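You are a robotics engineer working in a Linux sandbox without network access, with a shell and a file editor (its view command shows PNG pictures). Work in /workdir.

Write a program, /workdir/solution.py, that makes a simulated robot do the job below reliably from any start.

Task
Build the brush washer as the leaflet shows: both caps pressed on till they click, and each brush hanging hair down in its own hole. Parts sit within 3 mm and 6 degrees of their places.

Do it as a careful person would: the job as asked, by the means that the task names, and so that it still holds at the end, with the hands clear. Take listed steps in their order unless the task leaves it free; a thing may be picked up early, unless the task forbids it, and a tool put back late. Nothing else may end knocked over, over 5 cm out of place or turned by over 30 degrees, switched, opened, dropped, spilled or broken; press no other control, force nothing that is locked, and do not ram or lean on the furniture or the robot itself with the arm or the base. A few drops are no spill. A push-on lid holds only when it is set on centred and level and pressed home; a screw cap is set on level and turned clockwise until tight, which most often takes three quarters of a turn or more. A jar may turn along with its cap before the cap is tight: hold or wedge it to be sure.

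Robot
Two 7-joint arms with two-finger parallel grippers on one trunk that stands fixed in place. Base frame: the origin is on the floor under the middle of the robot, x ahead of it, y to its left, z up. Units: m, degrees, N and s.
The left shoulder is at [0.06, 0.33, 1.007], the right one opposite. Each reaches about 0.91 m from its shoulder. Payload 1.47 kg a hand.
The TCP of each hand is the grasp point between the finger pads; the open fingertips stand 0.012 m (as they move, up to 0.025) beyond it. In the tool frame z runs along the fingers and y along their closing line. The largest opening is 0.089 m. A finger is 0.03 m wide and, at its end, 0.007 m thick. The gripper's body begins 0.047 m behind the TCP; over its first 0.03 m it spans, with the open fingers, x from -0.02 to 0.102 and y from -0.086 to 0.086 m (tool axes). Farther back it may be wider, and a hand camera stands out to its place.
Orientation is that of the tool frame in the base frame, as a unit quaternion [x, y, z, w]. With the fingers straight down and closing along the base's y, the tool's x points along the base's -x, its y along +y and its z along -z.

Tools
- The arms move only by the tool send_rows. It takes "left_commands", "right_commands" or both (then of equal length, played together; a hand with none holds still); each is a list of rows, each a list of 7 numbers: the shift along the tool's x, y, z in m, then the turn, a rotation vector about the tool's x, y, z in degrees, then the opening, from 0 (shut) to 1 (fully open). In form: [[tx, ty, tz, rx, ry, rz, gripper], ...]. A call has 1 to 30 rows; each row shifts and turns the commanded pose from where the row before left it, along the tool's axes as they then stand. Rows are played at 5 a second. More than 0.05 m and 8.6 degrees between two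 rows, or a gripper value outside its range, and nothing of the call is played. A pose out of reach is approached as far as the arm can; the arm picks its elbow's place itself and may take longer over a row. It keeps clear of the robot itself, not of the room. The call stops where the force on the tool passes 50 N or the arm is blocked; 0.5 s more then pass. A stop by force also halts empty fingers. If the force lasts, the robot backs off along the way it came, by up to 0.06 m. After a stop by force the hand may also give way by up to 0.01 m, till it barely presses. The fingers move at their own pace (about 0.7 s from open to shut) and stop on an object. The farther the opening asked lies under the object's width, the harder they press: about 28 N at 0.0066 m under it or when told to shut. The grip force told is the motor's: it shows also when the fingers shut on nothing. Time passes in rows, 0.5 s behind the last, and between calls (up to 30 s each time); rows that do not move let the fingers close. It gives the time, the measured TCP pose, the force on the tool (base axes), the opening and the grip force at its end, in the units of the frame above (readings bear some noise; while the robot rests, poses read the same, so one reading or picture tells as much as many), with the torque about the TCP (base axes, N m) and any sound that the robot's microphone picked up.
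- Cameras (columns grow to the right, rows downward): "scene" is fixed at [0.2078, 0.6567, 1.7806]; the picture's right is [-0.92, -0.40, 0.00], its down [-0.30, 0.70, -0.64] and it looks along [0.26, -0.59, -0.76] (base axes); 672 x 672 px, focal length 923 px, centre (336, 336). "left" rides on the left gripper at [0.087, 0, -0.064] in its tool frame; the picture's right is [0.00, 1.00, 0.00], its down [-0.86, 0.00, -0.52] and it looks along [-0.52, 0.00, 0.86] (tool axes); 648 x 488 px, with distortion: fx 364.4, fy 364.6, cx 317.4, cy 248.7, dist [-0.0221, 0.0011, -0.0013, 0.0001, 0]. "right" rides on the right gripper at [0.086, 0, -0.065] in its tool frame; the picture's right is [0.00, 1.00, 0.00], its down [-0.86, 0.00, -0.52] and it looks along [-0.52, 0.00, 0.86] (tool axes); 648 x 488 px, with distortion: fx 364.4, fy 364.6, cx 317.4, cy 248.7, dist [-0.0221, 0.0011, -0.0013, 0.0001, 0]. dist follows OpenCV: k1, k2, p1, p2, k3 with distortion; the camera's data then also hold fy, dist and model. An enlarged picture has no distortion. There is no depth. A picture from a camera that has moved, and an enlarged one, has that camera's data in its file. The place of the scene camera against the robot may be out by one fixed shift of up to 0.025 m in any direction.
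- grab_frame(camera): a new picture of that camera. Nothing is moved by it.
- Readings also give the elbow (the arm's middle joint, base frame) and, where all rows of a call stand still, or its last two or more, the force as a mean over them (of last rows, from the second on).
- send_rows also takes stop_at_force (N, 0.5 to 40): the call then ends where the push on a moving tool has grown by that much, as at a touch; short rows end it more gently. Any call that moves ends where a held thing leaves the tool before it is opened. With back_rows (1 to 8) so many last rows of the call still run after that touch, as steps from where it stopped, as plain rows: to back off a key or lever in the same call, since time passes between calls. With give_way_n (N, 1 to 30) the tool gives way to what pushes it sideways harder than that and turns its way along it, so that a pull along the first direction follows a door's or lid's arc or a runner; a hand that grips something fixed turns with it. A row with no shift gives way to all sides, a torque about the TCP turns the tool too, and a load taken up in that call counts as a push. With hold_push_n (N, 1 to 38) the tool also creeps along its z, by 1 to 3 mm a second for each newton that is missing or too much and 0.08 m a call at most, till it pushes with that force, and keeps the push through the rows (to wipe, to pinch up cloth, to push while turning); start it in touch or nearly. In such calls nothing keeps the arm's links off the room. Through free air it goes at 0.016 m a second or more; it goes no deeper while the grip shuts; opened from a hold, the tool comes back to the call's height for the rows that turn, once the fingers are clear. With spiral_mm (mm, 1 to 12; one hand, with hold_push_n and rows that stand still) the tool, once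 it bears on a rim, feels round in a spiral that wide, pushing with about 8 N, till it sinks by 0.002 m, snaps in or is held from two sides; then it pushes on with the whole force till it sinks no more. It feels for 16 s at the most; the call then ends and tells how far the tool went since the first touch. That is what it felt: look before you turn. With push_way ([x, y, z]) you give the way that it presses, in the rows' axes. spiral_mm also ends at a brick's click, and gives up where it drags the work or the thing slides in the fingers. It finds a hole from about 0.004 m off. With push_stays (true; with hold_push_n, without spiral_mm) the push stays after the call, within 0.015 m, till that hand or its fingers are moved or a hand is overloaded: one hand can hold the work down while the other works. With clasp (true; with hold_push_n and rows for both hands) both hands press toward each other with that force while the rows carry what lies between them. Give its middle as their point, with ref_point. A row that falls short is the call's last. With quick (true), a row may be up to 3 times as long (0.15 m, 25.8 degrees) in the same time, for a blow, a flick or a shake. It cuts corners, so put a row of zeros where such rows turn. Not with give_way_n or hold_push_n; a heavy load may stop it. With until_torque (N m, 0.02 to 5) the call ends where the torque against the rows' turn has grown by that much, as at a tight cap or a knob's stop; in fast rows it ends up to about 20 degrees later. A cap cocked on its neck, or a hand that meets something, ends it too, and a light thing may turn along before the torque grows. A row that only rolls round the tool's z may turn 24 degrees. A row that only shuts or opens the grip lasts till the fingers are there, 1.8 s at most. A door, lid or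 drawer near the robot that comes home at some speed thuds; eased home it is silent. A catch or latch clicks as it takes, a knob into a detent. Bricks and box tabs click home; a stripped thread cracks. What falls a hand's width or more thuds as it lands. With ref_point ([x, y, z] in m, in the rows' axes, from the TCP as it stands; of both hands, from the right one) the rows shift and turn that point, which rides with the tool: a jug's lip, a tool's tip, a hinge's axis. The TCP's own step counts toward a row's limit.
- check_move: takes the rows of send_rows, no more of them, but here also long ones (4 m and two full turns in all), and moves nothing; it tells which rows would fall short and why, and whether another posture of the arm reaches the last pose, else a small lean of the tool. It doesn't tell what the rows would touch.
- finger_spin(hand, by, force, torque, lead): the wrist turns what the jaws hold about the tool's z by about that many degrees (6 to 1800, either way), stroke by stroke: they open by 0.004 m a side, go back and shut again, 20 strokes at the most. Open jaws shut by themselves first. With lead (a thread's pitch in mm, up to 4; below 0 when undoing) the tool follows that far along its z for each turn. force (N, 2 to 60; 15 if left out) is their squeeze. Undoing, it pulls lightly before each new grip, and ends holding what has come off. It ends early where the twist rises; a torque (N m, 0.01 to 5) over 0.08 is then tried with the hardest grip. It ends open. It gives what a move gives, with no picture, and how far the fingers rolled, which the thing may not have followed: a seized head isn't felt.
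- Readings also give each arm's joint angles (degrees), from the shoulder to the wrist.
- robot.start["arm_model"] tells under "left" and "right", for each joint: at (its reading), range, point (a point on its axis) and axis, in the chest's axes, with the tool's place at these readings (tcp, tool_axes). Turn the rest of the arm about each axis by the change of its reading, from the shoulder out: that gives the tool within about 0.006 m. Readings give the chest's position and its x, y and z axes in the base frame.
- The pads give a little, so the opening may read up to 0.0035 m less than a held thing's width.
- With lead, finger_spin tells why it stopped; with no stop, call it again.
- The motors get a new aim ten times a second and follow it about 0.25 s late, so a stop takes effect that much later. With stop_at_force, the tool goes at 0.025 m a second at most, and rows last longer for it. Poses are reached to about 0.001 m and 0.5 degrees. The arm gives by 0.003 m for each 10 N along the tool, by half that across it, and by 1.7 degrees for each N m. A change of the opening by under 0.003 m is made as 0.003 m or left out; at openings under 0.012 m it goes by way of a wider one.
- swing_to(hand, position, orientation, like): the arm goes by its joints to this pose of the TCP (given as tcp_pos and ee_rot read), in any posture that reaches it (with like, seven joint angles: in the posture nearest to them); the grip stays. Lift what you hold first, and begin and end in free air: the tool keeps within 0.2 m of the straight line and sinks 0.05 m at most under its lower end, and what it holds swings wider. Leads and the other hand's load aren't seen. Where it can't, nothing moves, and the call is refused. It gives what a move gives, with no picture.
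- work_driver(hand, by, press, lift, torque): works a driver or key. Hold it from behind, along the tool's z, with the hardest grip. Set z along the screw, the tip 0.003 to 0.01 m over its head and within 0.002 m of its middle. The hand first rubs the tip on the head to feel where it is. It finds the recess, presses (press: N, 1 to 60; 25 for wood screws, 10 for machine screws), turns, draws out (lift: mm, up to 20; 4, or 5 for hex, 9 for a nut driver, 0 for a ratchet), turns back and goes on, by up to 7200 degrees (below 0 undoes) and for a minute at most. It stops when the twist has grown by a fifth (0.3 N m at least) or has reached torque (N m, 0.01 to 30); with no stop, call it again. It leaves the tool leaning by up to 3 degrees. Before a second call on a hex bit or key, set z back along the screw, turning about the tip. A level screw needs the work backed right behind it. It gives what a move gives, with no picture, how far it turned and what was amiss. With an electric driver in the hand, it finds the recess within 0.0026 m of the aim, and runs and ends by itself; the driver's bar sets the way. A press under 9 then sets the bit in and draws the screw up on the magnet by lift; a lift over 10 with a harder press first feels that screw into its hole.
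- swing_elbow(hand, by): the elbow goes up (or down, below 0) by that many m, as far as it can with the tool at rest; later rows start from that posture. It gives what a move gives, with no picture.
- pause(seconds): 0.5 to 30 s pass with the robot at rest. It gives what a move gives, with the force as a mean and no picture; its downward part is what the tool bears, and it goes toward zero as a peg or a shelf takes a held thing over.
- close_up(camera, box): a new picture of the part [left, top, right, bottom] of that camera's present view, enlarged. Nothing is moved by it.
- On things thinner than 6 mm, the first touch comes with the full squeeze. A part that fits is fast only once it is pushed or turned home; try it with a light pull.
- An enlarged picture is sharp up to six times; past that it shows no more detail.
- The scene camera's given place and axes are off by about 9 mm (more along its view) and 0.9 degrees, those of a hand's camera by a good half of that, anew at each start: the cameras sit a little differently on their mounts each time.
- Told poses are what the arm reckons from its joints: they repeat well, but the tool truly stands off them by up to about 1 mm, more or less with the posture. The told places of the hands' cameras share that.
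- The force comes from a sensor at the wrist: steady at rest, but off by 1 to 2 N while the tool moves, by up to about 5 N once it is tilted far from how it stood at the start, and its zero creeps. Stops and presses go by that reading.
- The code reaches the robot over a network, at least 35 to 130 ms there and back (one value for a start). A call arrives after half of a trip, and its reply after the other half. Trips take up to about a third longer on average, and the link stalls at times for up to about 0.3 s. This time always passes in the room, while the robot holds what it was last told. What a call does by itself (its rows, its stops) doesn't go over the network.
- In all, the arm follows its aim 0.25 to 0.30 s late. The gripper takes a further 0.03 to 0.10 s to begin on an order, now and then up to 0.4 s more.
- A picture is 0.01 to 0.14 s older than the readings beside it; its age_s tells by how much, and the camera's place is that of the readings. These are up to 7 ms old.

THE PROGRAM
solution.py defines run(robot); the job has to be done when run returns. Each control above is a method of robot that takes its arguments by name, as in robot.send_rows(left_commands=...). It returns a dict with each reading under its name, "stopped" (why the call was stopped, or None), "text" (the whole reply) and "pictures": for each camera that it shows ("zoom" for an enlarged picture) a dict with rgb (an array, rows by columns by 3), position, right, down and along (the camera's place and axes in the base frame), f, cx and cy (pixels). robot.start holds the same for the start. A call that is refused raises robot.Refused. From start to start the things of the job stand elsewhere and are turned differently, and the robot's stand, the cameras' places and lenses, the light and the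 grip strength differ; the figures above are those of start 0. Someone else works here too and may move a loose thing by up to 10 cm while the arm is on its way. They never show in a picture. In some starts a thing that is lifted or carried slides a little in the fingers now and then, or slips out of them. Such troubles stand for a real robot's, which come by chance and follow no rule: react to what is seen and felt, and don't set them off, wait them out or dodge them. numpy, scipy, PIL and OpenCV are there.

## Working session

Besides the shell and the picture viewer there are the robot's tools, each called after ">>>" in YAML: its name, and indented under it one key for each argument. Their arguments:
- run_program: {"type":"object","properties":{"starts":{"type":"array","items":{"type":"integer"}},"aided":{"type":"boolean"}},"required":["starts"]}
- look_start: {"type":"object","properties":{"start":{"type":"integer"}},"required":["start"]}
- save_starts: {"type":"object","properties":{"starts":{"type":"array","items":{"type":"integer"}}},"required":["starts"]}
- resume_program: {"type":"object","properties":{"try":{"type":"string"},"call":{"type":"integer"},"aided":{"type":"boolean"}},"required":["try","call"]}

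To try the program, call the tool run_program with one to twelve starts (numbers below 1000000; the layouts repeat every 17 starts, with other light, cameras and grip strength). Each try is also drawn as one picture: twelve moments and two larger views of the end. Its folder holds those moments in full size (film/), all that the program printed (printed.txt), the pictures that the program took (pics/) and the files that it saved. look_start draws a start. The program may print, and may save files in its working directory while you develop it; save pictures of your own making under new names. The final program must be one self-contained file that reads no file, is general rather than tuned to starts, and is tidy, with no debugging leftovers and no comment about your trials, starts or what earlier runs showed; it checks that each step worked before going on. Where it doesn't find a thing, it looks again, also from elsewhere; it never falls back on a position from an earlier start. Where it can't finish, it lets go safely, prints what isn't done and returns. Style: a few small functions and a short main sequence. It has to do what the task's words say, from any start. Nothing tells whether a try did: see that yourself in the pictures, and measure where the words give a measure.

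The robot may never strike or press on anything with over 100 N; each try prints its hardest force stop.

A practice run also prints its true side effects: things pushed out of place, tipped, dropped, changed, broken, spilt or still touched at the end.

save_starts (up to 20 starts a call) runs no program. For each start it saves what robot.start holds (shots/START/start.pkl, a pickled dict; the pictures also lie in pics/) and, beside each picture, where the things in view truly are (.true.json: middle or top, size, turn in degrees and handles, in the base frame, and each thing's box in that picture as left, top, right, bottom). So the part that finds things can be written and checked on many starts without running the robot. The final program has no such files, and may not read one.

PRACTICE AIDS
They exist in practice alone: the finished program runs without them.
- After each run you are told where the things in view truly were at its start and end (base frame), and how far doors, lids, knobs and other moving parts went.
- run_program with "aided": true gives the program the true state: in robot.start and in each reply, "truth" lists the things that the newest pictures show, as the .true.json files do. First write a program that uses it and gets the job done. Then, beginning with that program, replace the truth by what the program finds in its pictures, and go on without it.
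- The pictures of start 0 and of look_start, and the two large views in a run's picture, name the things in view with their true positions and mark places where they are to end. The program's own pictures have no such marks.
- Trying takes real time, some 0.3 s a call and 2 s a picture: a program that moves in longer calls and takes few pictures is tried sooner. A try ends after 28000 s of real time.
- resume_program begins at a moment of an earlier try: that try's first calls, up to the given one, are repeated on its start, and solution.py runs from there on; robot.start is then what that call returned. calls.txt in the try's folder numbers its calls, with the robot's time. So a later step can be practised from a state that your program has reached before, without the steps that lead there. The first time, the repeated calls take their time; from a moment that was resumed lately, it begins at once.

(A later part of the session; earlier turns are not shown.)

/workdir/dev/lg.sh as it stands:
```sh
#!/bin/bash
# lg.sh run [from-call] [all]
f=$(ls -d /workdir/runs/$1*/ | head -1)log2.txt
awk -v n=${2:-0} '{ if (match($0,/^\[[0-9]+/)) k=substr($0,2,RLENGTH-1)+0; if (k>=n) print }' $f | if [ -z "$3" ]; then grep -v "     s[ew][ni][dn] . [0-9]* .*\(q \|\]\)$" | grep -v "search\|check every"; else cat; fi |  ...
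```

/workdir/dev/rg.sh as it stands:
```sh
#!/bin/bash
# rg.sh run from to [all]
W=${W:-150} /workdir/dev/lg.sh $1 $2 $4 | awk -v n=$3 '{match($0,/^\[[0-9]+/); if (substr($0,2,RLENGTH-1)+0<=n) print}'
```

>>> run_program:
  starts: [145,146,147,148,149,150,151,152]
  aided: true

```text
start 145: the program ran to its end; ended at 1110 s after 746 calls; force stops 0; side effects: bw brush teal on the floor; picture: runs/038_start145/film.png
truly, at the start (base frame, m): washer base middle [0.697, 0.004, 0.774], turned -89.0 degrees; rinsing pot middle [0.667, 0.359, 0.792], turned -92.0 degrees; pot sieve middle [0.663, 0.269, 0.801], turned -92.0 degrees; washer post middle [0.757, 0.361, 0.845], turned -92.0 degrees; washer post middle [0.755, 0.301, 0.845], turned -92.0 degrees; brush rail middle [0.761, -0.259, 0.769], turned -85.0 degrees; orange brush middle [0.671, -0.269, 0.778], turned 5.0 degrees; teal brush middle [0.715, -0.265, 0.778], turned 5.0 degrees; pink brush middle [0.627, -0.273, 0.778], turned 5.0 degrees; post cap middle [0.751, 0.211, 0.772], turned -92.0 degrees; post cap middle [0.696, 0.213, 0.772], turned -92.0 degrees; blank sheet middle [0.68, -0.51, 0.76], its own corners [[0.599, -0.433, 0.761], [0.611, -0.598, 0.761], [0.76, -0.587, 0.761], [0.749, -0.423, 0.761]], 100% lying open
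truly, at the end (base frame, m): washer base middle [0.697, 0.004, 0.774], turned -89.0 degrees; rinsing pot middle [0.668, 0.004, 0.8], turned -115.0 degrees; pot sieve middle [0.668, 0.004, 0.813], turned -85.0 degrees; washer post middle [0.734, -0.089, 0.853], turned -106.0 degrees; washer post middle [0.732, 0.101, 0.853], turned -112.0 degrees; brush rail middle [0.732, 0.007, 0.918], turned -89.0 degrees; orange brush middle [0.731, 0.054, 0.9], turned -43.0 degrees; teal brush middle [-0.032, -0.545, 0.009], turned -23.0 degrees; pink brush middle [0.627, -0.273, 0.778], turned 5.0 degrees; post cap middle [0.731, 0.102, 0.931], turned -86.0 degrees; post cap middle [0.733, -0.089, 0.931], turned -97.0 degrees; blank sheet middle [0.68, -0.51, 0.76], its own corners [[0.599, -0.433, 0.761], [0.611, -0.598, 0.761], [0.76, -0.587, 0.761], [0.749, -0.423, 0.761]], 100% lying open
truly, parts that move: brush drawer slides from 0 (shut) to 300 (open) mm: 0 at the start, 0 to 0 on the way, 0 at the end; mixing flap turns from 0 (shut) to 180 (open) degrees: 180 at the start, 180 to 180 on the way, 180 at the end
Trying again: the rail slipped out of the fingers.
Trying again: the orange brush slipped out of the fingers.
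Trying again: the teal brush slipped out of the fingers.
Trying again: the teal brush is nowhere to be seen.
Trying again: the teal brush is nowhere to be seen.
Trying again: the teal brush is nowhere to be seen.
Trying again: the teal brush is nowhere to be seen.
Trying again: the teal brush is nowhere to be seen.
Stopped: the teal brush could not be put on. Not done: ['teal brush', 'pink brush']

start 146: the program ran to its end; ended at 1745 s after 1240 calls; force stops 0; side effects: none; picture: runs/038_start146/film.png
truly, at the start (base frame, m): washer base middle [0.566, -0.031, 0.774], turned -95.0 degrees; rinsing pot middle [0.575, 0.295, 0.792], turned -90.0 degrees; pot sieve middle [0.575, 0.205, 0.801], turned -90.0 degrees; washer post middle [0.665, 0.3, 0.845], turned -90.0 degrees; washer post middle [0.665, 0.24, 0.845], turned -90.0 degrees; brush rail middle [0.676, -0.31, 0.769], turned -90.0 degrees; orange brush middle [0.585, -0.312, 0.778], turned 0.0 degrees; teal brush middle [0.629, -0.312, 0.778], turned 0.0 degrees; pink brush middle [0.541, -0.312, 0.778], turned 0.0 degrees; post cap middle [0.665, 0.15, 0.772], turned -90.0 degrees; post cap middle [0.61, 0.15, 0.772], turned -90.0 degrees; blank sheet middle [0.58, -0.56, 0.76], its own corners [[0.499, -0.483, 0.761], [0.511, -0.648, 0.761], [0.66, -0.637, 0.761], [0.649, -0.473, 0.761]], 100% lying open
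truly, at the end (base frame, m): washer base middle [0.566, -0.031, 0.774], turned -95.0 degrees; rinsing pot middle [0.536, -0.028, 0.8], turned -113.0 degrees; pot sieve middle [0.588, 0.185, 0.781], turned 3.0 degrees; washer post middle [0.666, 0.3, 0.845], turned -90.0 degrees; washer post middle [0.666, 0.24, 0.845], turned -90.0 degrees; brush rail middle [0.676, -0.31, 0.769], turned -90.0 degrees; orange brush middle [0.585, -0.312, 0.778], turned 0.0 degrees; teal brush middle [0.629, -0.312, 0.778], turned 0.0 degrees; pink brush middle [0.541, -0.312, 0.778], turned 0.0 degrees; post cap middle [0.665, 0.15, 0.772], turned -90.0 degrees; post cap middle [0.61, 0.15, 0.772], turned -90.0 degrees; blank sheet middle [0.58, -0.56, 0.76], its own corners [[0.499, -0.483, 0.761], [0.511, -0.648, 0.761], [0.66, -0.637, 0.761], [0.649, -0.473, 0.761]], 100% lying open; hanging part tray middle [0.61, -0.31, 0.768], turned -90.0 degrees; washer part tray middle [0.61, 0.23, 0.77], turned -90.0 degrees
truly, parts that move: brush drawer slides from 0 (shut) to 300 (open) mm: 0 at the start, 0 to 0 on the way, 0 at the end; mixing flap turns from 0 (shut) to 180 (open) degrees: 180 at the start, 180 to 180 on the way, 180 at the end
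Trying again: the sieve is not where it should be.
Trying again: the sieve slipped out of the fingers.
Trying again: the sieve is nowhere to be seen.
Trying again: the sieve is nowhere to be seen.
Trying again: no hand can reach the sieve.
Trying again: the sieve is nowhere to be seen.
Stopped: the sieve could not be put on. Not done: ['sieve', 'post', 'post', 'rail', 'cap', 'cap', 'orange brush', 'teal brush', 'pink brush']

start 147: the program ran to its end; ended at 1967 s after 1713 calls; force stops 0; side effects: bw tray a tipped; bw tray a on the floor; bw post0 on the floor; bw cap0 on the floor; bw cap1 on the floor; picture: runs/038_start147/film.png
truly, at the start (base frame, m): washer base middle [0.473, 0.02, 0.774], turned -90.0 degrees; rinsing pot middle [0.475, 0.345, 0.792], turned -90.0 degrees; pot sieve middle [0.475, 0.255, 0.801], turned -90.0 degrees; washer post middle [0.565, 0.35, 0.845], turned -90.0 degrees; washer post middle [0.565, 0.29, 0.845], turned -90.0 degrees; brush rail middle [0.569, -0.249, 0.769], turned -87.0 degrees; orange brush middle [0.478, -0.256, 0.778], turned 3.0 degrees; teal brush middle [0.522, -0.254, 0.778], turned 3.0 degrees; pink brush middle [0.434, -0.258, 0.778], turned 3.0 degrees; post cap middle [0.565, 0.2, 0.772], turned -90.0 degrees; post cap middle [0.51, 0.2, 0.772], turned -90.0 degrees; washer part tray middle [0.51, 0.28, 0.77], turned -90.0 degrees; hanging part tray middle [0.503, -0.252, 0.768], turned -87.0 degrees; washer leaflet middle [0.715, 0.045, 0.893], turned -90.0 degrees; brush drawer middle [0.546, 0.09, 0.648], slid to 0.0 (shut 0.0, open 0.3)
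truly, at the end (base frame, m): washer base middle [0.48, 0.256, 0.774], turned -8.0 degrees; rinsing pot middle [0.476, 0.227, 0.8], turned -28.0 degrees; pot sieve middle [0.478, 0.228, 0.813], turned -8.0 degrees; washer post middle [0.367, 0.615, 0.007], turned -3.0 degrees; washer post middle [0.58, 0.278, 0.853], turned -67.0 degrees; brush rail middle [0.569, -0.249, 0.769], turned -87.0 degrees; orange brush middle [0.478, -0.256, 0.778], turned 3.0 degrees; teal brush middle [0.522, -0.254, 0.778], turned 3.0 degrees; pink brush middle [0.434, -0.258, 0.778], turned 3.0 degrees; post cap middle [0.352, 1.422, 0.01], turned 1.0 degrees; post cap middle [0.064, 0.541, 0.01], turned -10.0 degrees; blank sheet middle [0.48, -0.51, 0.76], its own corners [[0.399, -0.433, 0.761], [0.411, -0.598, 0.761], [0.56, -0.587, 0.761], [0.549, -0.423, 0.761]], 100% lying open; hanging part tray middle [0.503, -0.252, 0.768], turned -87.0 degrees
truly, parts that move: brush drawer slides from 0 (shut) to 300 (open) mm: 0 at the start, 0 to 0 on the way, 0 at the end
Trying again: the left arm was stopped: stopped in row 1 (left hand): the force on the tool changed by as much as was asked; the commanded pose now lies on the row's line, as far along as the tool got.
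Trying again: the post is nowhere to be seen.
Trying again: the post is not where it should be.
Trying again: the post is nowhere to be seen.
Trying again: the post is nowhere to be seen.
Trying again: the post is nowhere to be seen.
Trying again: the post is nowhere to be seen.
Trying again: the post is nowhere to be seen.
Stopped: the post could not be put on. Not done: ['post', 'rail', 'cap', 'cap', 'orange brush', 'teal brush', 'pink brush']

start 148: the program ran to its end; ended at 1583 s after 1149 calls; force stops 0; side effects: bw brush pink on the floor; picture: runs/038_start148/film.png
truly, at the start (base frame, m): washer base middle [0.626, -0.142, 0.774], turned -89.0 degrees; rinsing pot middle [0.61, 0.19, 0.792], turned -87.0 degrees; pot sieve middle [0.614, 0.1, 0.801], turned -87.0 degrees; washer post middle [0.7, 0.199, 0.845], turned -87.0 degrees; washer post middle [0.703, 0.139, 0.845], turned -87.0 degrees; brush rail middle [0.714, -0.442, 0.769], turned -95.0 degrees; orange brush middle [0.623, -0.436, 0.778], turned -5.0 degrees; teal brush middle [0.667, -0.44, 0.778], turned -5.0 degrees; pink brush middle [0.579, -0.432, 0.778], turned -5.0 degrees; post cap middle [0.706, 0.049, 0.772], turned -87.0 degrees; post cap middle [0.651, 0.047, 0.772], turned -87.0 degrees; blank sheet middle [0.63, -0.66, 0.76], its own corners [[0.549, -0.583, 0.761], [0.561, -0.748, 0.761], [0.71, -0.737, 0.761], [0.699, -0.573, 0.761]], 100% lying open
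truly, at the end (base frame, m): washer base middle [0.626, -0.142, 0.774], turned -89.0 degrees; rinsing pot middle [0.596, -0.141, 0.8], turned -99.0 degrees; pot sieve middle [0.597, -0.143, 0.813], turned -101.0 degrees; washer post middle [0.563, -0.325, 0.78], turned -134.0 degrees; washer post middle [0.739, -0.258, 0.783], turned -163.0 degrees; brush rail middle [0.628, -0.232, 0.792], turned -159.0 degrees; orange brush middle [0.68, -0.227, 0.791], turned 20.0 degrees; teal brush middle [0.635, -0.245, 0.788], turned -17.0 degrees; pink brush middle [0.522, -0.249, 0.009], turned -109.0 degrees; post cap middle [0.711, -0.186, 0.798], turned -162.0 degrees; post cap middle [0.534, -0.253, 0.79], turned -156.0 degrees; hanging part tray middle [0.646, -0.437, 0.768], turned -95.0 degrees
truly, parts that move: brush drawer slides from 0 (shut) to 300 (open) mm: 0 at the start, 0 to 0 on the way, 0 at the end; mixing flap turns from 0 (shut) to 180 (open) degrees: 180 at the start, 180 to 180 on the way, 180 at the end
Trying again: the pot slipped out of the fingers.
Trying again: the post slipped out of the fingers.
Trying again: the pink brush slipped out of the fingers.
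Trying again: the rail is not in its place.
Trying again: the pink brush is nowhere to be seen.
Trying again: the pink brush is nowhere to be seen.
Trying again: the pink brush is nowhere to be seen.
Trying again: the pink brush is nowhere to be seen.
Stopped: the pink brush could not be put on. Not done: ['pink brush']

start 149: the program ran to its end; ended at 1002 s after 652 calls; force stops 0; side effects: none; picture: runs/038_start149/film.png
truly, at the start (base frame, m): washer base middle [0.526, -0.035, 0.774], turned -96.0 degrees; rinsing pot middle [0.516, 0.307, 0.792], turned -90.0 degrees; pot sieve middle [0.515, 0.217, 0.801], turned -90.0 degrees; washer post middle [0.607, 0.311, 0.845], turned -90.0 degrees; washer post middle [0.606, 0.251, 0.845], turned -90.0 degrees; brush rail middle [0.607, -0.316, 0.769], turned -86.0 degrees; orange brush middle [0.517, -0.324, 0.778], turned 4.0 degrees; teal brush middle [0.561, -0.321, 0.778], turned 4.0 degrees; pink brush middle [0.473, -0.326, 0.778], turned 4.0 degrees; post cap middle [0.605, 0.161, 0.772], turned -90.0 degrees; post cap middle [0.55, 0.162, 0.772], turned -90.0 degrees; hanging part tray middle [0.541, -0.32, 0.768], turned -86.0 degrees
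truly, at the end (base frame, m): washer base middle [0.526, -0.035, 0.774], turned -96.0 degrees; rinsing pot middle [0.497, -0.031, 0.8], turned -109.0 degrees; pot sieve middle [0.497, -0.032, 0.813], turned -96.0 degrees; washer post middle [0.573, 0.056, 0.853], turned -112.0 degrees; washer post middle [0.55, -0.133, 0.853], turned -127.0 degrees; brush rail middle [0.562, -0.039, 0.918], turned -97.0 degrees; orange brush middle [0.567, 0.009, 0.9], turned 23.0 degrees; teal brush middle [0.563, -0.039, 0.9], turned 65.0 degrees; pink brush middle [0.557, -0.087, 0.9], turned 10.0 degrees; post cap middle [0.551, -0.133, 0.931], turned -112.0 degrees; blank sheet middle [0.53, -0.56, 0.76], its own corners [[0.449, -0.483, 0.761], [0.461, -0.648, 0.761], [0.61, -0.637, 0.761], [0.599, -0.473, 0.761]], 100% lying open; hanging part tray middle [0.541, -0.32, 0.768], turned -86.0 degrees; washer part tray middle [0.551, 0.242, 0.77], turned -90.0 degrees
truly, parts that move: brush drawer slides from 0 (shut) to 300 (open) mm: 0 at the start, 0 to 0 on the way, 0 at the end; mixing flap turns from 0 (shut) to 180 (open) degrees: 180 at the start, 180 to 180 on the way, 180 at the end
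Trying again: the rail slipped out of the fingers.
Trying again: the fingers missed the rail.
Trying again: the teal brush slipped out of the fingers.

start 150: the program ran to its end; ended at 996 s after 728 calls; force stops 0; side effects: none; picture: runs/038_start150/film.png
truly, at the start (base frame, m): washer base middle [0.592, 0.006, 0.774], turned -98.0 degrees; rinsing pot middle [0.56, 0.354, 0.792], turned -87.0 degrees; pot sieve middle [0.565, 0.264, 0.801], turned -87.0 degrees; washer post middle [0.65, 0.364, 0.845], turned -87.0 degrees; washer post middle [0.653, 0.305, 0.845], turned -87.0 degrees; brush rail middle [0.666, -0.261, 0.769], turned -88.0 degrees; orange brush middle [0.575, -0.266, 0.778], turned 2.0 degrees; teal brush middle [0.619, -0.265, 0.778], turned 2.0 degrees; pink brush middle [0.531, -0.268, 0.778], turned 2.0 degrees; post cap middle [0.658, 0.215, 0.772], turned -87.0 degrees; post cap middle [0.603, 0.212, 0.772], turned -87.0 degrees; washer part tray middle [0.598, 0.291, 0.77], turned -87.0 degrees; hanging part tray middle [0.6, -0.263, 0.768], turned -88.0 degrees
truly, at the end (base frame, m): washer base middle [0.592, 0.006, 0.774], turned -98.0 degrees; rinsing pot middle [0.562, 0.01, 0.8], turned -113.0 degrees; pot sieve middle [0.54, 0.306, 0.781], turned 107.0 degrees; washer post middle [0.65, 0.364, 0.845], turned -87.0 degrees; washer post middle [0.653, 0.305, 0.845], turned -87.0 degrees; brush rail middle [0.666, -0.261, 0.769], turned -88.0 degrees; orange brush middle [0.575, -0.266, 0.778], turned 2.0 degrees; teal brush middle [0.619, -0.265, 0.778], turned 2.0 degrees; pink brush middle [0.531, -0.268, 0.778], turned 2.0 degrees; post cap middle [0.658, 0.215, 0.772], turned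 -87.0 degrees; post cap middle [0.603, 0.212, 0.772], turned -87.0 degrees; blank sheet middle [0.58, -0.51, 0.76], its own corners [[0.499, -0.433, 0.761], [0.511, -0.598, 0.761], [0.66, -0.587, 0.761], [0.649, -0.423, 0.761]], 100% lying open; washer part tray middle [0.598, 0.291, 0.77], turned -87.0 degrees; hanging part tray middle [0.6, -0.263, 0.768], turned -88.0 degrees
truly, parts that move: brush drawer slides from 0 (shut) to 300 (open) mm: 0 at the start, 0 to 0 on the way, 0 at the end
Trying again: the sieve slipped out of the fingers.
Trying again: no hand can reach the sieve.
Trying again: no hand can reach the sieve.
Trying again: no hand can reach the sieve.
Trying again: no hand can reach the sieve.
Trying again: no hand can reach the sieve.
Stopped: the sieve could not be put on. Not done: ['sieve', 'post', 'post', 'rail', 'cap', 'cap', 'orange brush', 'teal brush', 'pink brush']

start 151: the program ran to its end; ended at 1588 s after 1177 calls; force stops 0; side effects: none; picture: runs/038_start151/film.png
truly, at the start (base frame, m): washer base middle [0.645, 0.007, 0.774], turned -84.0 degrees; rinsing pot middle [0.622, 0.351, 0.792], turned -90.0 degrees; pot sieve middle [0.621, 0.261, 0.801], turned -90.0 degrees; washer post middle [0.712, 0.355, 0.845], turned -90.0 degrees; washer post middle [0.712, 0.295, 0.845], turned -90.0 degrees; brush rail middle [0.72, -0.278, 0.769], turned -90.0 degrees; orange brush middle [0.629, -0.28, 0.778], turned 0.0 degrees; teal brush middle [0.673, -0.28, 0.778], turned 0.0 degrees; pink brush middle [0.585, -0.281, 0.778], turned 0.0 degrees; post cap middle [0.711, 0.205, 0.772], turned -90.0 degrees; post cap middle [0.656, 0.206, 0.772], turned -90.0 degrees; blank sheet middle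 [0.63, -0.51, 0.76], its own corners [[0.549, -0.433, 0.761], [0.561, -0.598, 0.761], [0.71, -0.587, 0.761], [0.699, -0.423, 0.761]], 100% lying open
truly, at the end (base frame, m): washer base middle [0.645, 0.007, 0.774], turned -84.0 degrees; rinsing pot middle [0.585, 0.369, 0.793], turned -172.0 degrees; pot sieve middle [0.563, 0.265, 0.779], turned -118.0 degrees; washer post middle [0.712, 0.355, 0.845], turned -90.0 degrees; washer post middle [0.712, 0.295, 0.845], turned -90.0 degrees; brush rail middle [0.72, -0.278, 0.769], turned -90.0 degrees; orange brush middle [0.629, -0.28, 0.778], turned 0.0 degrees; teal brush middle [0.673, -0.28, 0.778], turned 0.0 degrees; pink brush middle [0.585, -0.281, 0.778], turned 0.0 degrees; post cap middle [0.711, 0.205, 0.772], turned -90.0 degrees; post cap middle [0.656, 0.206, 0.772], turned -90.0 degrees; blank sheet middle [0.63, -0.51, 0.76], its own corners [[0.549, -0.433, 0.761], [0.561, -0.598, 0.761], [0.71, -0.587, 0.761], [0.699, -0.423, 0.761]], 100% lying open; hanging part tray middle [0.654, -0.278, 0.768], turned -90.0 degrees; washer part tray middle [0.656, 0.286, 0.77], turned -90.0 degrees
truly, parts that move: brush drawer slides from 0 (shut) to 300 (open) mm: 0 at the start, 0 to 0 on the way, 0 at the end
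Trying again: the pot slipped out of the fingers.
Trying again: no hand can reach the pot.
Trying again: the pot is nowhere to be seen.
Trying again: the pot is nowhere to be seen.
Trying again: the pot is nowhere to be seen.
Trying again: no hand can reach the pot.
Stopped: the pot could not be put on. Not done: ['pot', 'sieve', 'post', 'post', 'rail', 'cap', 'cap', 'orange brush', 'teal brush', 'pink brush']

start 152: the program ran to its end; ended at 1022 s after 672 calls; force stops 0; side effects: none; picture: runs/038_start152/film.png
truly, at the start (base frame, m): washer base middle [0.531, 0.008, 0.774], turned -84.0 degrees; rinsing pot middle [0.523, 0.376, 0.792], turned -91.0 degrees; pot sieve middle [0.521, 0.286, 0.801], turned -91.0 degrees; washer post middle [0.614, 0.379, 0.845], turned -91.0 degrees; washer post middle [0.612, 0.319, 0.845], turned -91.0 degrees; brush rail middle [0.624, -0.294, 0.769], turned -89.0 degrees; orange brush middle [0.534, -0.297, 0.778], turned 1.0 degrees; teal brush middle [0.578, -0.296, 0.778], turned 1.0 degrees; pink brush middle [0.49, -0.298, 0.778], turned 1.0 degrees; post cap middle [0.61, 0.229, 0.772], turned -91.0 degrees; post cap middle [0.555, 0.23, 0.772], turned -91.0 degrees; washer part tray middle [0.557, 0.31, 0.77], turned -91.0 degrees; hanging part tray middle [0.558, -0.295, 0.768], turned -89.0 degrees; washer leaflet middle [0.765, 0.045, 0.893], turned -90.0 degrees
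truly, at the end (base frame, m): washer base middle [0.531, 0.008, 0.774], turned -84.0 degrees; rinsing pot middle [0.502, 0.005, 0.8], turned -121.0 degrees; pot sieve middle [0.501, 0.004, 0.813], turned -84.0 degrees; washer post middle [0.557, 0.107, 0.853], turned -114.0 degrees; washer post middle [0.577, -0.082, 0.853], turned -114.0 degrees; brush rail middle [0.568, 0.013, 0.918], turned -84.0 degrees; orange brush middle [0.57, 0.028, 0.785], turned 37.0 degrees; teal brush middle [0.577, -0.296, 0.778], turned 1.0 degrees; pink brush middle [0.489, -0.298, 0.778], turned 1.0 degrees; post cap middle [0.558, 0.108, 0.931], turned -97.0 degrees; post cap middle [0.577, -0.081, 0.931], turned -119.0 degrees; blank sheet middle [0.53, -0.51, 0.76], its own corners [[0.449, -0.433, 0.761], [0.461, -0.598, 0.761], [0.61, -0.587, 0.761], [0.599, -0.423, 0.761]], 100% lying open; washer part tray middle [0.557, 0.31, 0.77], turned -91.0 degrees; hanging part tray middle [0.558, -0.295, 0.768], turned -89.0 degrees
truly, parts that move: brush drawer slides from 0 (shut) to 300 (open) mm: 0 at the start, 0 to 0 on the way, 0 at the end; mixing flap turns from 0 (shut) to 180 (open) degrees: 180 at the start, 180 to 180 on the way, 180 at the end
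Trying again: the post is not where it should be.
Trying again: the cap slipped out of the fingers.
Trying again: the orange brush slipped out of the fingers.
Trying again: no hand can reach the orange brush.
Trying again: no hand can reach the orange brush.
Trying again: no hand can reach the orange brush.
Trying again: no hand can reach the orange brush.
Trying again: no hand can reach the orange brush.
Stopped: the orange brush could not be put on. Not done: ['orange brush', 'teal brush', 'pink brush']
```

```bash
cd /workdir
grep -h "DROP " runs/038_*/log2.txt | tr '\n' ';'; echo; n=$(grep -m1 "DROP " runs/038_start147/log2.txt | sed 's/^\[\([0-9]*\).*/\1/'); W=200 dev/rg.sh 038_start147 $((n-6)) $((n+14)) all | cut -c1-200
```

```text
[452 687s] DROP orange brush 0 of 1;[532 838s] DROP teal brush 1 of 4;[187 263s] DROP sieve 5 of 11;[220 291s] DROP post 0 of 1;[293 404s] DROP post 0 of 4;[648 956s] DROP pink brush 0 of 1;[277 404s] DROP rail 5 of 6;[545 840s] DROP teal brush 0 of 1;[198 247s] DROP sieve 4 of 7;[165 207s] DROP pot 3 of 9;[337 497s] DROP cap 0 of 1;[438 657s] DROP orange brush 1 of 4;
[214 287s] send l 10 [485.2 -52.9 941. ] F [0.2, 0.0, -0.9] w 14.1 29 q [-34, 53, 93, 122, -87, 57, 67]
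[215 287s] send l 1 [484.8 -52.9 941.1] F [-0.7, 0.6, -0.8] w 14.1 28 q 
[217 288s] see base 0.53 at [472. 20.1 760. ] moved [-0.4 0.2 0. ] [-0. 0. 0.] err [-1. 0.1 0. ] tilt 0
[219 290s] held post 0.48 at [-65.8 -0.3 109.4] moved [ 0. -0.3 -0.1] [0.2 0. 0.1] err [-0.9 -0.6 -0.1] tilt 0
[220 291s] send l 2 [503.7 -72.5 940.5] F [-0.2, 0.1, -0.9] w 14.1 28 q 
[220 291s] DROP post 0 of 1
[221 293s] send l 1 [503.6 -72.2 940.3] F [-0.5, 0.4, -0.4] w 17.6 0 q 
[222 294s] send l 1 [503.5 -72.3 940.7] F [-0.5, 0.2, 0.4] w 8.0 28 q 
[223 295s] send l 1 [504. -73.5 940.8] F [-0.8, 0.4, -0.6] w 8.0 28 q stopped in row 1 (left hand): 
[223 295s] MISHAP the left arm was stopped: stopped in row 1 (left hand): 
[224 298s] send l 11 [560. 288.3 940.9] F [1.0, -4.0, 2.4] w 8.3 27 q [-88, 60, 104, 137, -88, 57, 61]
[225 299s] send l 1 [560.6 288.1 940.9] F [0.5, -3.0, 0.3] w 8.3 28 q heard: thud, thud, thud, thud stopped in row 1 (left hand): 
[225 299s] MISHAP the left arm was stopped: stopped in row 1 (left hand): 
[226 300s] send l 1 [559.9 290.4 941. ] F [-0.1, 0.4, -0.6] w 33.9 0 q 
[227 302s] send l 3 [ 560.1 290.8 1015.5] F [-0.1, -0.3, -0.5] w 33.9 0 q 
[228 303s] send l 1 [ 560.2 290.7 1015.6] F [-0.4, 0.0, -0.8] w 88.8 0 q 
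[229 304s] send l 1 [ 560.2 290.7 1015.6] F [0.0, 0.0, -0.5] w 88.8 0 q 
[230 304s] send l 1 [ 560.2 290.6 1015.6] F [-0.1, -0.2, -0.5] w 88.8 0 q 
[231 305s] send l 1 [ 560.2 290.7 1015.6] F [0.0, 0.0, -0.8] w 88.8 0 q 
[232 308s] send l 9 [ 420.5 449.3 1100.7] F [0.4, 0.1, -0.2] w 88.8 0 q [-117, 81, 139, 136, -62, 87, 30]
[233 310s] send l 1 [ 418.5 449.9 1099.9] F [0.4, 0.1, -0.5] w 88.8 0 q 
[234 312s] send l 6 [ 526. 289.8 1100.4] F [0.3, 0.6, -0.2] w 88.8 0 q 
```

```bash
cd /workdir && grep -h "MISHAP\|DROP \|thud" runs/038_start148/log2.txt | sed 's/  */ /g' | cut -c1-120 | head -20
```

```text
[166 203s] MISHAP the pot slipped out of the fingers
[293 404s] DROP post 0 of 4
[294 406s] send l 1 [ 639. -210.3 1074.7] F [-0.4, 0.1, 0.0] w 17.7 0 q heard: thud
[295 406s] MISHAP the post slipped out of the fingers
[648 956s] DROP pink brush 0 of 1
[649 957s] send r 1 [ 603.2 -66.9 1086. ] F [0.5, -0.6, 0.7] w 15.6 0 q heard: thud
[650 958s] MISHAP the pink brush slipped out of the fingers
[689 1041s] send r 27 [ 625.4 -67.8 1116.2] F [0.2, -0.2, 1.2] w 11.6 28 q [-64, -17, 89, 116, -87, 26, 115] heard: thud
[712 1067s] MISHAP the rail is not in its place
[712 1067s] MISHAP the right arm has no free way
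[713 1069s] send r 1 [ 589.8 -155.3 1081. ] F [-0.1, -0.1, 0.8] w 29.6 0 q heard: thud
[714 1070s] send r 3 [ 589.6 -156. 1155.5] F [-0.1, 0.2, 0.9] w 29.6 0 q heard: thud, thud
[833 1211s] MISHAP the pink brush is nowhere to be seen
[914 1310s] MISHAP the pink brush is nowhere to be seen
[1027 1441s] MISHAP the pink brush is nowhere to be seen
[1144 1575s] MISHAP the pink brush is nowhere to be seen
[1149 1583s] MISHAP the pink brush could not be put on
```

```bash
cd /workdir && ls && wc -l dev/src/*.py && cat dev/src/a_geo.py dev/src/b_parts.py
```

```text
dev
out
pics
runs
shots
solution.py
start0
  189 dev/src/a_geo.py
  122 dev/src/b_parts.py
  231 dev/src/c_see.py
  162 dev/src/d_arm.py
  466 dev/src/e_job.py
 1170 total
"""Builds the brush washer: pot, sieve, posts, rail, caps and brushes, in the leaflet's order.

Every part is a small solid model. Its pose is found by fitting the model's edges to pictures of the
hand cameras: where it lies, how it sits in the fingers, and where it has to go.
"""
from contextlib import suppress
from dataclasses import dataclass, field, replace
from functools import cached_property, lru_cache
from itertools import pairwise, product
from operator import itemgetter

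import cv2
import numpy as np
from scipy.optimize import least_squares
from scipy.spatial.transform import Rotation

MM = 0.001
UP = np.array([0.0, 0.0, 1.0])
TABLE = 0.76


# ---------------------------------------------------------------- poses (4 x 4, metres, degrees)

def pose(place=(0, 0, 0), axes=np.eye(3)):
    result = np.eye(4)
    result[:3, :3], result[:3, 3] = axes, place
    return result


def turn(*vector):
    return Rotation.from_rotvec(vector, degrees=True).as_matrix()


def angles(axes):
    return Rotation.from_matrix(axes[:3, :3]).as_rotvec(degrees=True)


def put(frame, points):
    return np.asarray(points) @ frame[:3, :3].T + frame[:3, 3]


def moved(frame, shift=(0, 0, 0), rotation=(0, 0, 0), pivot=None):
    """The frame turned about a pivot and then shifted, both along the base's axes."""
    pivot = frame[:3, 3] if pivot is None else pivot
    return pose(pivot + shift, turn(*rotation)) @ pose(-pivot) @ frame


def raised(frame, height):
    return moved(frame, height * UP)


def between(start, end, pace, degrees=8):
    """Poses from start to end, at most so many metres and degrees apart."""
    shift, rotation = end[:3, 3] - start[:3, 3], angles(end @ inverse(start))
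    count = int(max(length(shift) / pace, length(rotation) / degrees)) + 1
    return [moved(start, share * shift, share * rotation) for share in np.linspace(0, 1, count + 1)]


def leaning(heading, tilt):
    """Tool axes: fingers down and tilted toward the heading, the camera on the upper side."""
    return turn(0, 0, heading) @ turn(180, 0, 0) @ turn(0, tilt, 0)


def bearing(vector):
    return np.degrees(np.arctan2(vector[1], vector[0]))


def unit(vectors):
    return vectors / (np.linalg.norm(vectors, axis=-1, keepdims=True) + 1e-12)


inverse = np.linalg.inv
length = np.linalg.norm


# ---------------------------------------------------------------- solid models (given in mm)

def drum(z0, z1, r0, r1=None, x=0, y=0):
    return x, y, z0, z1, r0, r0 if r1 is None else r1, 0, 0


def slab(z0, z1, half_x, half_y, x=0, y=0, corner=0):
    return x, y, z0, z1, corner, corner, half_x - corner, half_y - corner


def lathe(*profile, x=0, y=0):
    """Drums along a profile of (height, radius) pairs."""
    return [drum(a[0], b[0], a[1], b[1], x, y) for a, b in zip(profile, profile[1:]) if b[0] > a[0]]


def rim(block, share, spacing):
    """Points and tangents round a block, at a share of its height."""
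    x, y, z0, z1, r0, r1, half_x, half_y = block
    radius, parts = r0 + share * (r1 - r0), []
    for quarter in range(4):
        axes = turn(0, 0, 90 * quarter)[:2, :2]
        a, b = (half_x, half_y) if quarter % 2 == 0 else (half_y, half_x)
        side = spread(2 * b, spacing) * 2 * b - b
        arc = spread(radius * np.pi / 2, spacing) * np.pi / 2
        out = np.column_stack([np.cos(np.r_[0 * side, arc]), np.sin(np.r_[0 * side, arc])])
        centre = np.column_stack([np.full(len(out), a), np.r_[side, b + 0 * arc]])
        parts.append(np.hstack([(centre + radius * out) @ axes.T + (x, y), out[:, ::-1] * (-1, 1) @ axes.T]))
    flat = np.vstack(parts)
    return np.insert(flat, (2, 4), (z0 + share * (z1 - z0), 0), axis=1)


def flanks(block, eye, spacing):
    """Points and tangents on the two lines where a drum's side turns away from the eye."""
    x, y, z0, z1, r0, r1, half_x, half_y = block
    away = np.hypot(eye[0] - x, eye[1] - y)
    radius = r0 + (r1 - r0) * (eye[2] - z0) / (z1 - z0)
    lines = [np.empty((0, 6))]
    for sign in (1, -1) if half_x == half_y == 0 and abs(radius) < away else ():
        angle = np.arctan2(eye[1] - y, eye[0] - x) + sign * np.arccos(radius / away)
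        low, high = (np.array([x + r * np.cos(angle), y + r * np.sin(angle), z]) for r, z in ((r0, z0), (r1, z1)))
        along, sight = high - low, unit(eye - low)
        points = low + spread(length(np.cross(along, sight)), spacing)[:, None] * along
        lines.append(np.hstack([points, np.broadcast_to(unit(along), points.shape)]))
    return np.vstack(lines)


def spread(size, spacing):
    count = int(round(size / spacing))
    return (np.arange(count) + 0.5) / max(count, 1)


class Shape:
    """Drums and slabs, with others cut out of them; hollows are holes that show no clear edges."""

    def __init__(self, solids, holes=(), hollows=()):
        self.blocks = np.array([*solids, *holes, *hollows], float) * MM
        self.solids, self.drawn = len(solids), len(solids) + len(holes)

    def distance(self, points):
        """About the distance to the surface, below zero inside."""
        x, y, z0, z1, r0, r1, half_x, half_y = self.blocks.T.astype(np.float32)
        px, py, pz = np.moveaxis(np.asarray(points, np.float32)[..., None], -2, 0)
        u, v = abs(px - x) - half_x, abs(py - y) - half_y
        flat = np.hypot(np.maximum(u, 0), np.maximum(v, 0)) + np.minimum(np.maximum(u, v), 0)
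        radius = r0 + (r1 - r0) * np.clip((pz - z0) / (z1 - z0), 0, 1)
        each = np.maximum(flat - radius, np.maximum(z0 - pz, pz - z1))
        return np.maximum(each[..., :self.solids].min(-1), -each[..., self.solids:].min(-1, initial=1))

    @cached_property
    def points(self):
        """Points all over the solids' sides."""
        return np.vstack([rim(block, share, 6 * MM)[:, :3] for block in self.blocks[:self.solids]
                          for share in np.linspace(0, 1, int((block[3] - block[2]) / (8 * MM)) + 2)])

    def edges(self, eye, spacing):
        """Points and tangents of all creases and of the outline seen from the eye."""
        rims = np.vstack([rim(block, share, spacing) for block in self.blocks[:self.drawn] for share in (0, 1)])
        rims = rims[np.unique(rims[:, :3].round(5), axis=0, return_index=True)[1]]
        round_it = np.radians(np.arange(7.5, 360, 15))[:, None, None]
        probes = rims[:, :3] + 0.2 * MM * (np.sin(round_it) * UP + np.cos(round_it) * np.cross(rims[:, 3:], UP))
        bend = abs((self.distance(probes) < 0).mean(0) - 0.5)
        sight = 0.3 * MM * unit(eye - rims[:, :3])
        grazed = self.distance([rims[:, :3] + sight, rims[:, :3] - sight]).min(0) > 0
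        rims = rims[((bend > 0.1) | grazed) & (bend < 0.45)]
        lines = np.vstack([rims, *(flanks(block, eye, spacing) for block in self.blocks)])
        lines = lines[abs(self.distance(lines[:, :3])) < 0.1 * MM]
        return lines[:, :3], lines[:, 3:]


@dataclass(eq=False)
class Body:
    shape: Shape
    pose: np.ndarray = None

    def distance(self, points):
        return self.shape.distance(put(inverse(self.pose), points))

    @property
    def points(self):
        return put(self.pose, self.shape.points)


def gaps(movers, others):
    """The small distances between the movers on one side and the table and the others on the other."""
    found = []
    for mover in movers:
        mine = mover.points
        found.append(mine[:, 2] - TABLE)
        for other in others:
            theirs = other.points
            for body, own, points in ((other, theirs, mine), (mover, mine, theirs)):
                near = ((points > own.min(0) - 0.03) & (points < own.max(0) + 0.03)).all(1)
                found.append(body.distance(points[near]))
    return np.concatenate(found)


# ---------------------------------------------------------------- the parts (mm; origin at the foot, z up)

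def both(make, apart=95):
    return [block for side in (-1, 1) for block in make(apart * side)]


BASE = Shape([slab(4.4, 10.4, 119.9, 67.9, corner=3), drum(12, 17.5, 33.7, y=-30), slab(12, 18, 74.8, 20.9, y=36),
              *both(lambda x: [drum(12, 27.3, 12.35, x=x, y=36)])],
             [drum(12, 17.5, 30.3, y=-30), slab(12, 18, 72.1, 18.2, y=36),
              *both(lambda x: [drum(12, 27.3, 5.2, x=x, y=36)])])
TRAY = Shape([slab(14.5, 16, 120, 100, corner=20.5)], hollows=[slab(14.5, 16, 116.6, 96.6, corner=17.1)])
POT = Shape(lathe((0, 27.5), (1.5, 29), (56, 29)), lathe((4, 26), (55, 26), (56, 27.5)))
SIEVE = Shape([drum(10, 12, 24.3), drum(12, 59, 2), *lathe((59, 7.9), (72, 7.9), (74, 6))],
              [drum(10, 12, 2.8, x=13.5 * np.cos(a), y=13.5 * np.sin(a)) for a in np.arange(6) * np.pi / 3])
POST = Shape(lathe((0, 3.5), (1.5, 5), (14, 5), (14, 7), (138.5, 7), (139, 6.6), (139, 4), (157.5, 4), (159, 2.5)))
RAIL = Shape([slab(0, 10, 108, 15)],
             [drum(0, 10, 7.12, x=x) for x in (-48, 0, 48)] + both(lambda x: [drum(0, 10, 4.63, x=x)]))
CAP = Shape(lathe((0, 10), (13, 10), (16, 7)), lathe((0, 5.25), (1, 4.25), (13, 4.25)))
BRUSH = Shape(lathe((0, 0.4), (10, 3.2), (19, 4.4), (26, 3.9), (26, 4.2), (59, 5), (59, 5.3), (66, 5.9), (110, 5.9),
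                    (110, 10.3), (115, 10.3), (115, 5.9), (160, 5.9), (171, 4.4), (172.8, 3.3), (173.7, 1.8), (174, 0)))
CAMERA = Shape([slab(-92, -55, 18, 16, x=88), slab(-125, -80, 20, 6, x=55)])
ALL_ROUND = range(0, 360, 4)


@lru_cache
def hand_shape(opening):
    """Fingers and gripper body in the tool's frame."""
    half = opening / MM / 2
    tip = np.sqrt(55 ** 2 - (half - 9) ** 2) - 30
    finger = ((-45, 0, 15, 0, 7), (-50, -10, 10, 7, 13), (-58, -40, 12, 2, 20), (-85, -55, 8, 10, 42))
    return Shape([slab(tip + z0, tip + z1, half_x, (y1 - y0) / 2, y=side * (half + (y0 + y1) / 2))
                  for z0, z1, half_x, y0, y1 in finger for side in (-1, 1)]
                 + [slab(-75, -43, 24, 52), slab(-145, -75, 38, 52), slab(-117, -76, 11, 16, x=-46),
                    drum(-185, -145, 50), drum(-290, -185, 70)])


def rest(height=0, lean=0, yaws=(0,)):
    """A way to lie on a floor, and the yaws at which that looks different."""
    return pose(height * MM * UP, turn(0, lean, 0)), yaws


def grip(tilt, own, tool):
    """The pose in the tool's frame of a part whose own point lies at the tool's point."""
    return pose(np.array(tool) * MM, leaning(0, tilt).T) @ pose(-np.array(own) * MM)


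def spins(step):
    return [pose(axes=turn(0, 0, angle)) for angle in range(0, 360, step)]


def seat(x, y, z):
    return pose(np.array([x, y, z]) * MM)


@dataclass(eq=False)
class Thing(Body):
    name: str = ""
    colour: tuple = ()
    painted: tuple = ()         # own points that show this colour
    rests: tuple = ()           # as it is laid out, and then as it may end after a fall
    seat: np.ndarray = field(default_factory=pose)  # its place in the base's frame
    built: bool = False
    fallen: bool = False

    @property
    def spots(self):
        return put(self.pose, np.array(self.painted) * MM)


@dataclass(eq=False)
class Part(Thing):
    width: float = 0            # between the shut fingers
    opening: float = 0          # of the fingers on the way to it and away
    grips: tuple = ()
    symmetry: tuple = ()        # turns that leave it the same
    rolls: tuple = (pose(),)    # what the shutting fingers may do to it
    on: tuple = ()              # the things that take it
    stroke: float = 0           # from first meeting them to its place
    mouths: tuple = ((0, 0, 0),)  # own points that meet them
    origin: np.ndarray = None   # where it was taken from
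    mishaps: int = 0


def kit():
    """The base, the trays, and the parts in the order in which the leaflet puts them on."""
    base = Thing(BASE, name="base", colour=(65, 73, 79), rests=[rest(yaws=ALL_ROUND)],
                 painted=[(0, 0, 12), *product((-100, 100), (-50, 10), (12,))])
    trays = [Thing(TRAY, name="tray", colour=(128, 131, 130), rests=[rest(yaws=range(0, 180, 3))],
                   painted=[(0, 0, 4), *product((-95, 30, 95), (-80, 0, 88), (4,))]) for _ in range(2)]
    pot = Part(POT, name="pot", colour=(115, 115, 117), painted=[(0, 0, 30), *product((-20, 20), (-20, 20), (54,))],
               rests=[rest(), rest(29, 90, ALL_ROUND)], symmetry=spins(15), width=0.058, opening=0.085,
               grips=[grip(31, (0, 0, 44), (0, 0, 0)), grip(75, (0, 0, 40), (0, 0, 0))],
               seat=seat(0, -30, 12), on=[base], stroke=0.006)
    sieve = Part(SIEVE, name="sieve", colour=(48, 48, 50), painted=[(0, 0, 68)],
                 rests=[rest(yaws=range(0, 60, 15)),
                        *(rest(*way, ALL_ROUND) for way in ((26.6, 105.3), (37, 116), (13, 94), (12, 31)))],
                 symmetry=spins(60), width=0.016, opening=0.034,
                 grips=[grip(31, (0, 0, 66), (0, 0, 12)), grip(85, (0, 0, 66), (0, 0, 22))],
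                 seat=seat(0, -30, 16), on=[pot], stroke=0.052)
    posts = [Part(POST, name="post", colour=(105, 105, 105), painted=[(0, 0, z) for z in (130, 90, 50)],
                  rests=[rest(2), rest(7, 90, ALL_ROUND)], symmetry=spins(15), width=0.014, opening=0.034,
                  grips=[grip(tilt, (0, 0, own), (0, 0, z)) for tilt, own, z in (
                      (33, 119, 10), (46, 119, 10), (60, 119, 10), (80, 119, 21.5), (70, 80, 20))],
                  seat=seat(x, 36, 14), on=[base], stroke=0.014) for x in (95, -95)]
    rail = Part(RAIL, name="rail", colour=(142, 112, 78), painted=[(x, 0, 10) for x in (24, -24, 72, -72)],
                rests=[rest(yaws=range(0, 180, 3))], symmetry=spins(180), width=0.03, opening=0.04,
                grips=[grip(tilt, (x, 0, 2), (-14, 0, 24.4)) for tilt in (20, 32) for x in (20, -48)],
                rolls=[pose(abs(roll) * 0.26 * MM * UP, turn(roll, 0, 0)) for roll in (0, -6, 6)],
                seat=seat(0, 36, 153), on=posts, stroke=0.02, mouths=[(0.095, 0, 0), (-0.095, 0, 0)])
    caps = [Part(CAP, name="cap", colour=(42, 42, 43), painted=[(0, 0, 10), *product((-5, 5), (-5, 5), (10,))],
                 rests=[rest(), rest(10, 90, ALL_ROUND)], symmetry=spins(15), width=0.02, opening=0.036,
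                 grips=[grip(tilt, (0, 0, 5.5), (-12, 0, 22)) for tilt in (45, 33, 80)],
                 seat=post.seat @ seat(0, 0, 149), on=[post], stroke=0.01) for post in posts]
    colours = {"orange": (146, 68, 29), "teal": (32, 86, 86), "pink": (145, 68, 95)}
    brushes = [Part(BRUSH, name=f"{name} brush", colour=colours[name], painted=[(0, 0, z) for z in (100, 75, 130, 160)],
                    rests=[rest(height, lean, ALL_ROUND) for height, lean in ((14, 90), (3.2, 86.3), (21.5, 95.6))],
                    symmetry=spins(10), width=0.012, opening=0.03,
                    grips=[grip(tilt, (0, 0, 134), (0, 0, z)) for tilt, z in ((75, 16), (80, 21))],
                    seat=seat(x, 36, 53), on=[rail], stroke=0.11) for name, x in zip(colours, (-48, 0, 48))]
    return base, trays, [pot, sieve, *posts, rail, *caps, *brushes]
```

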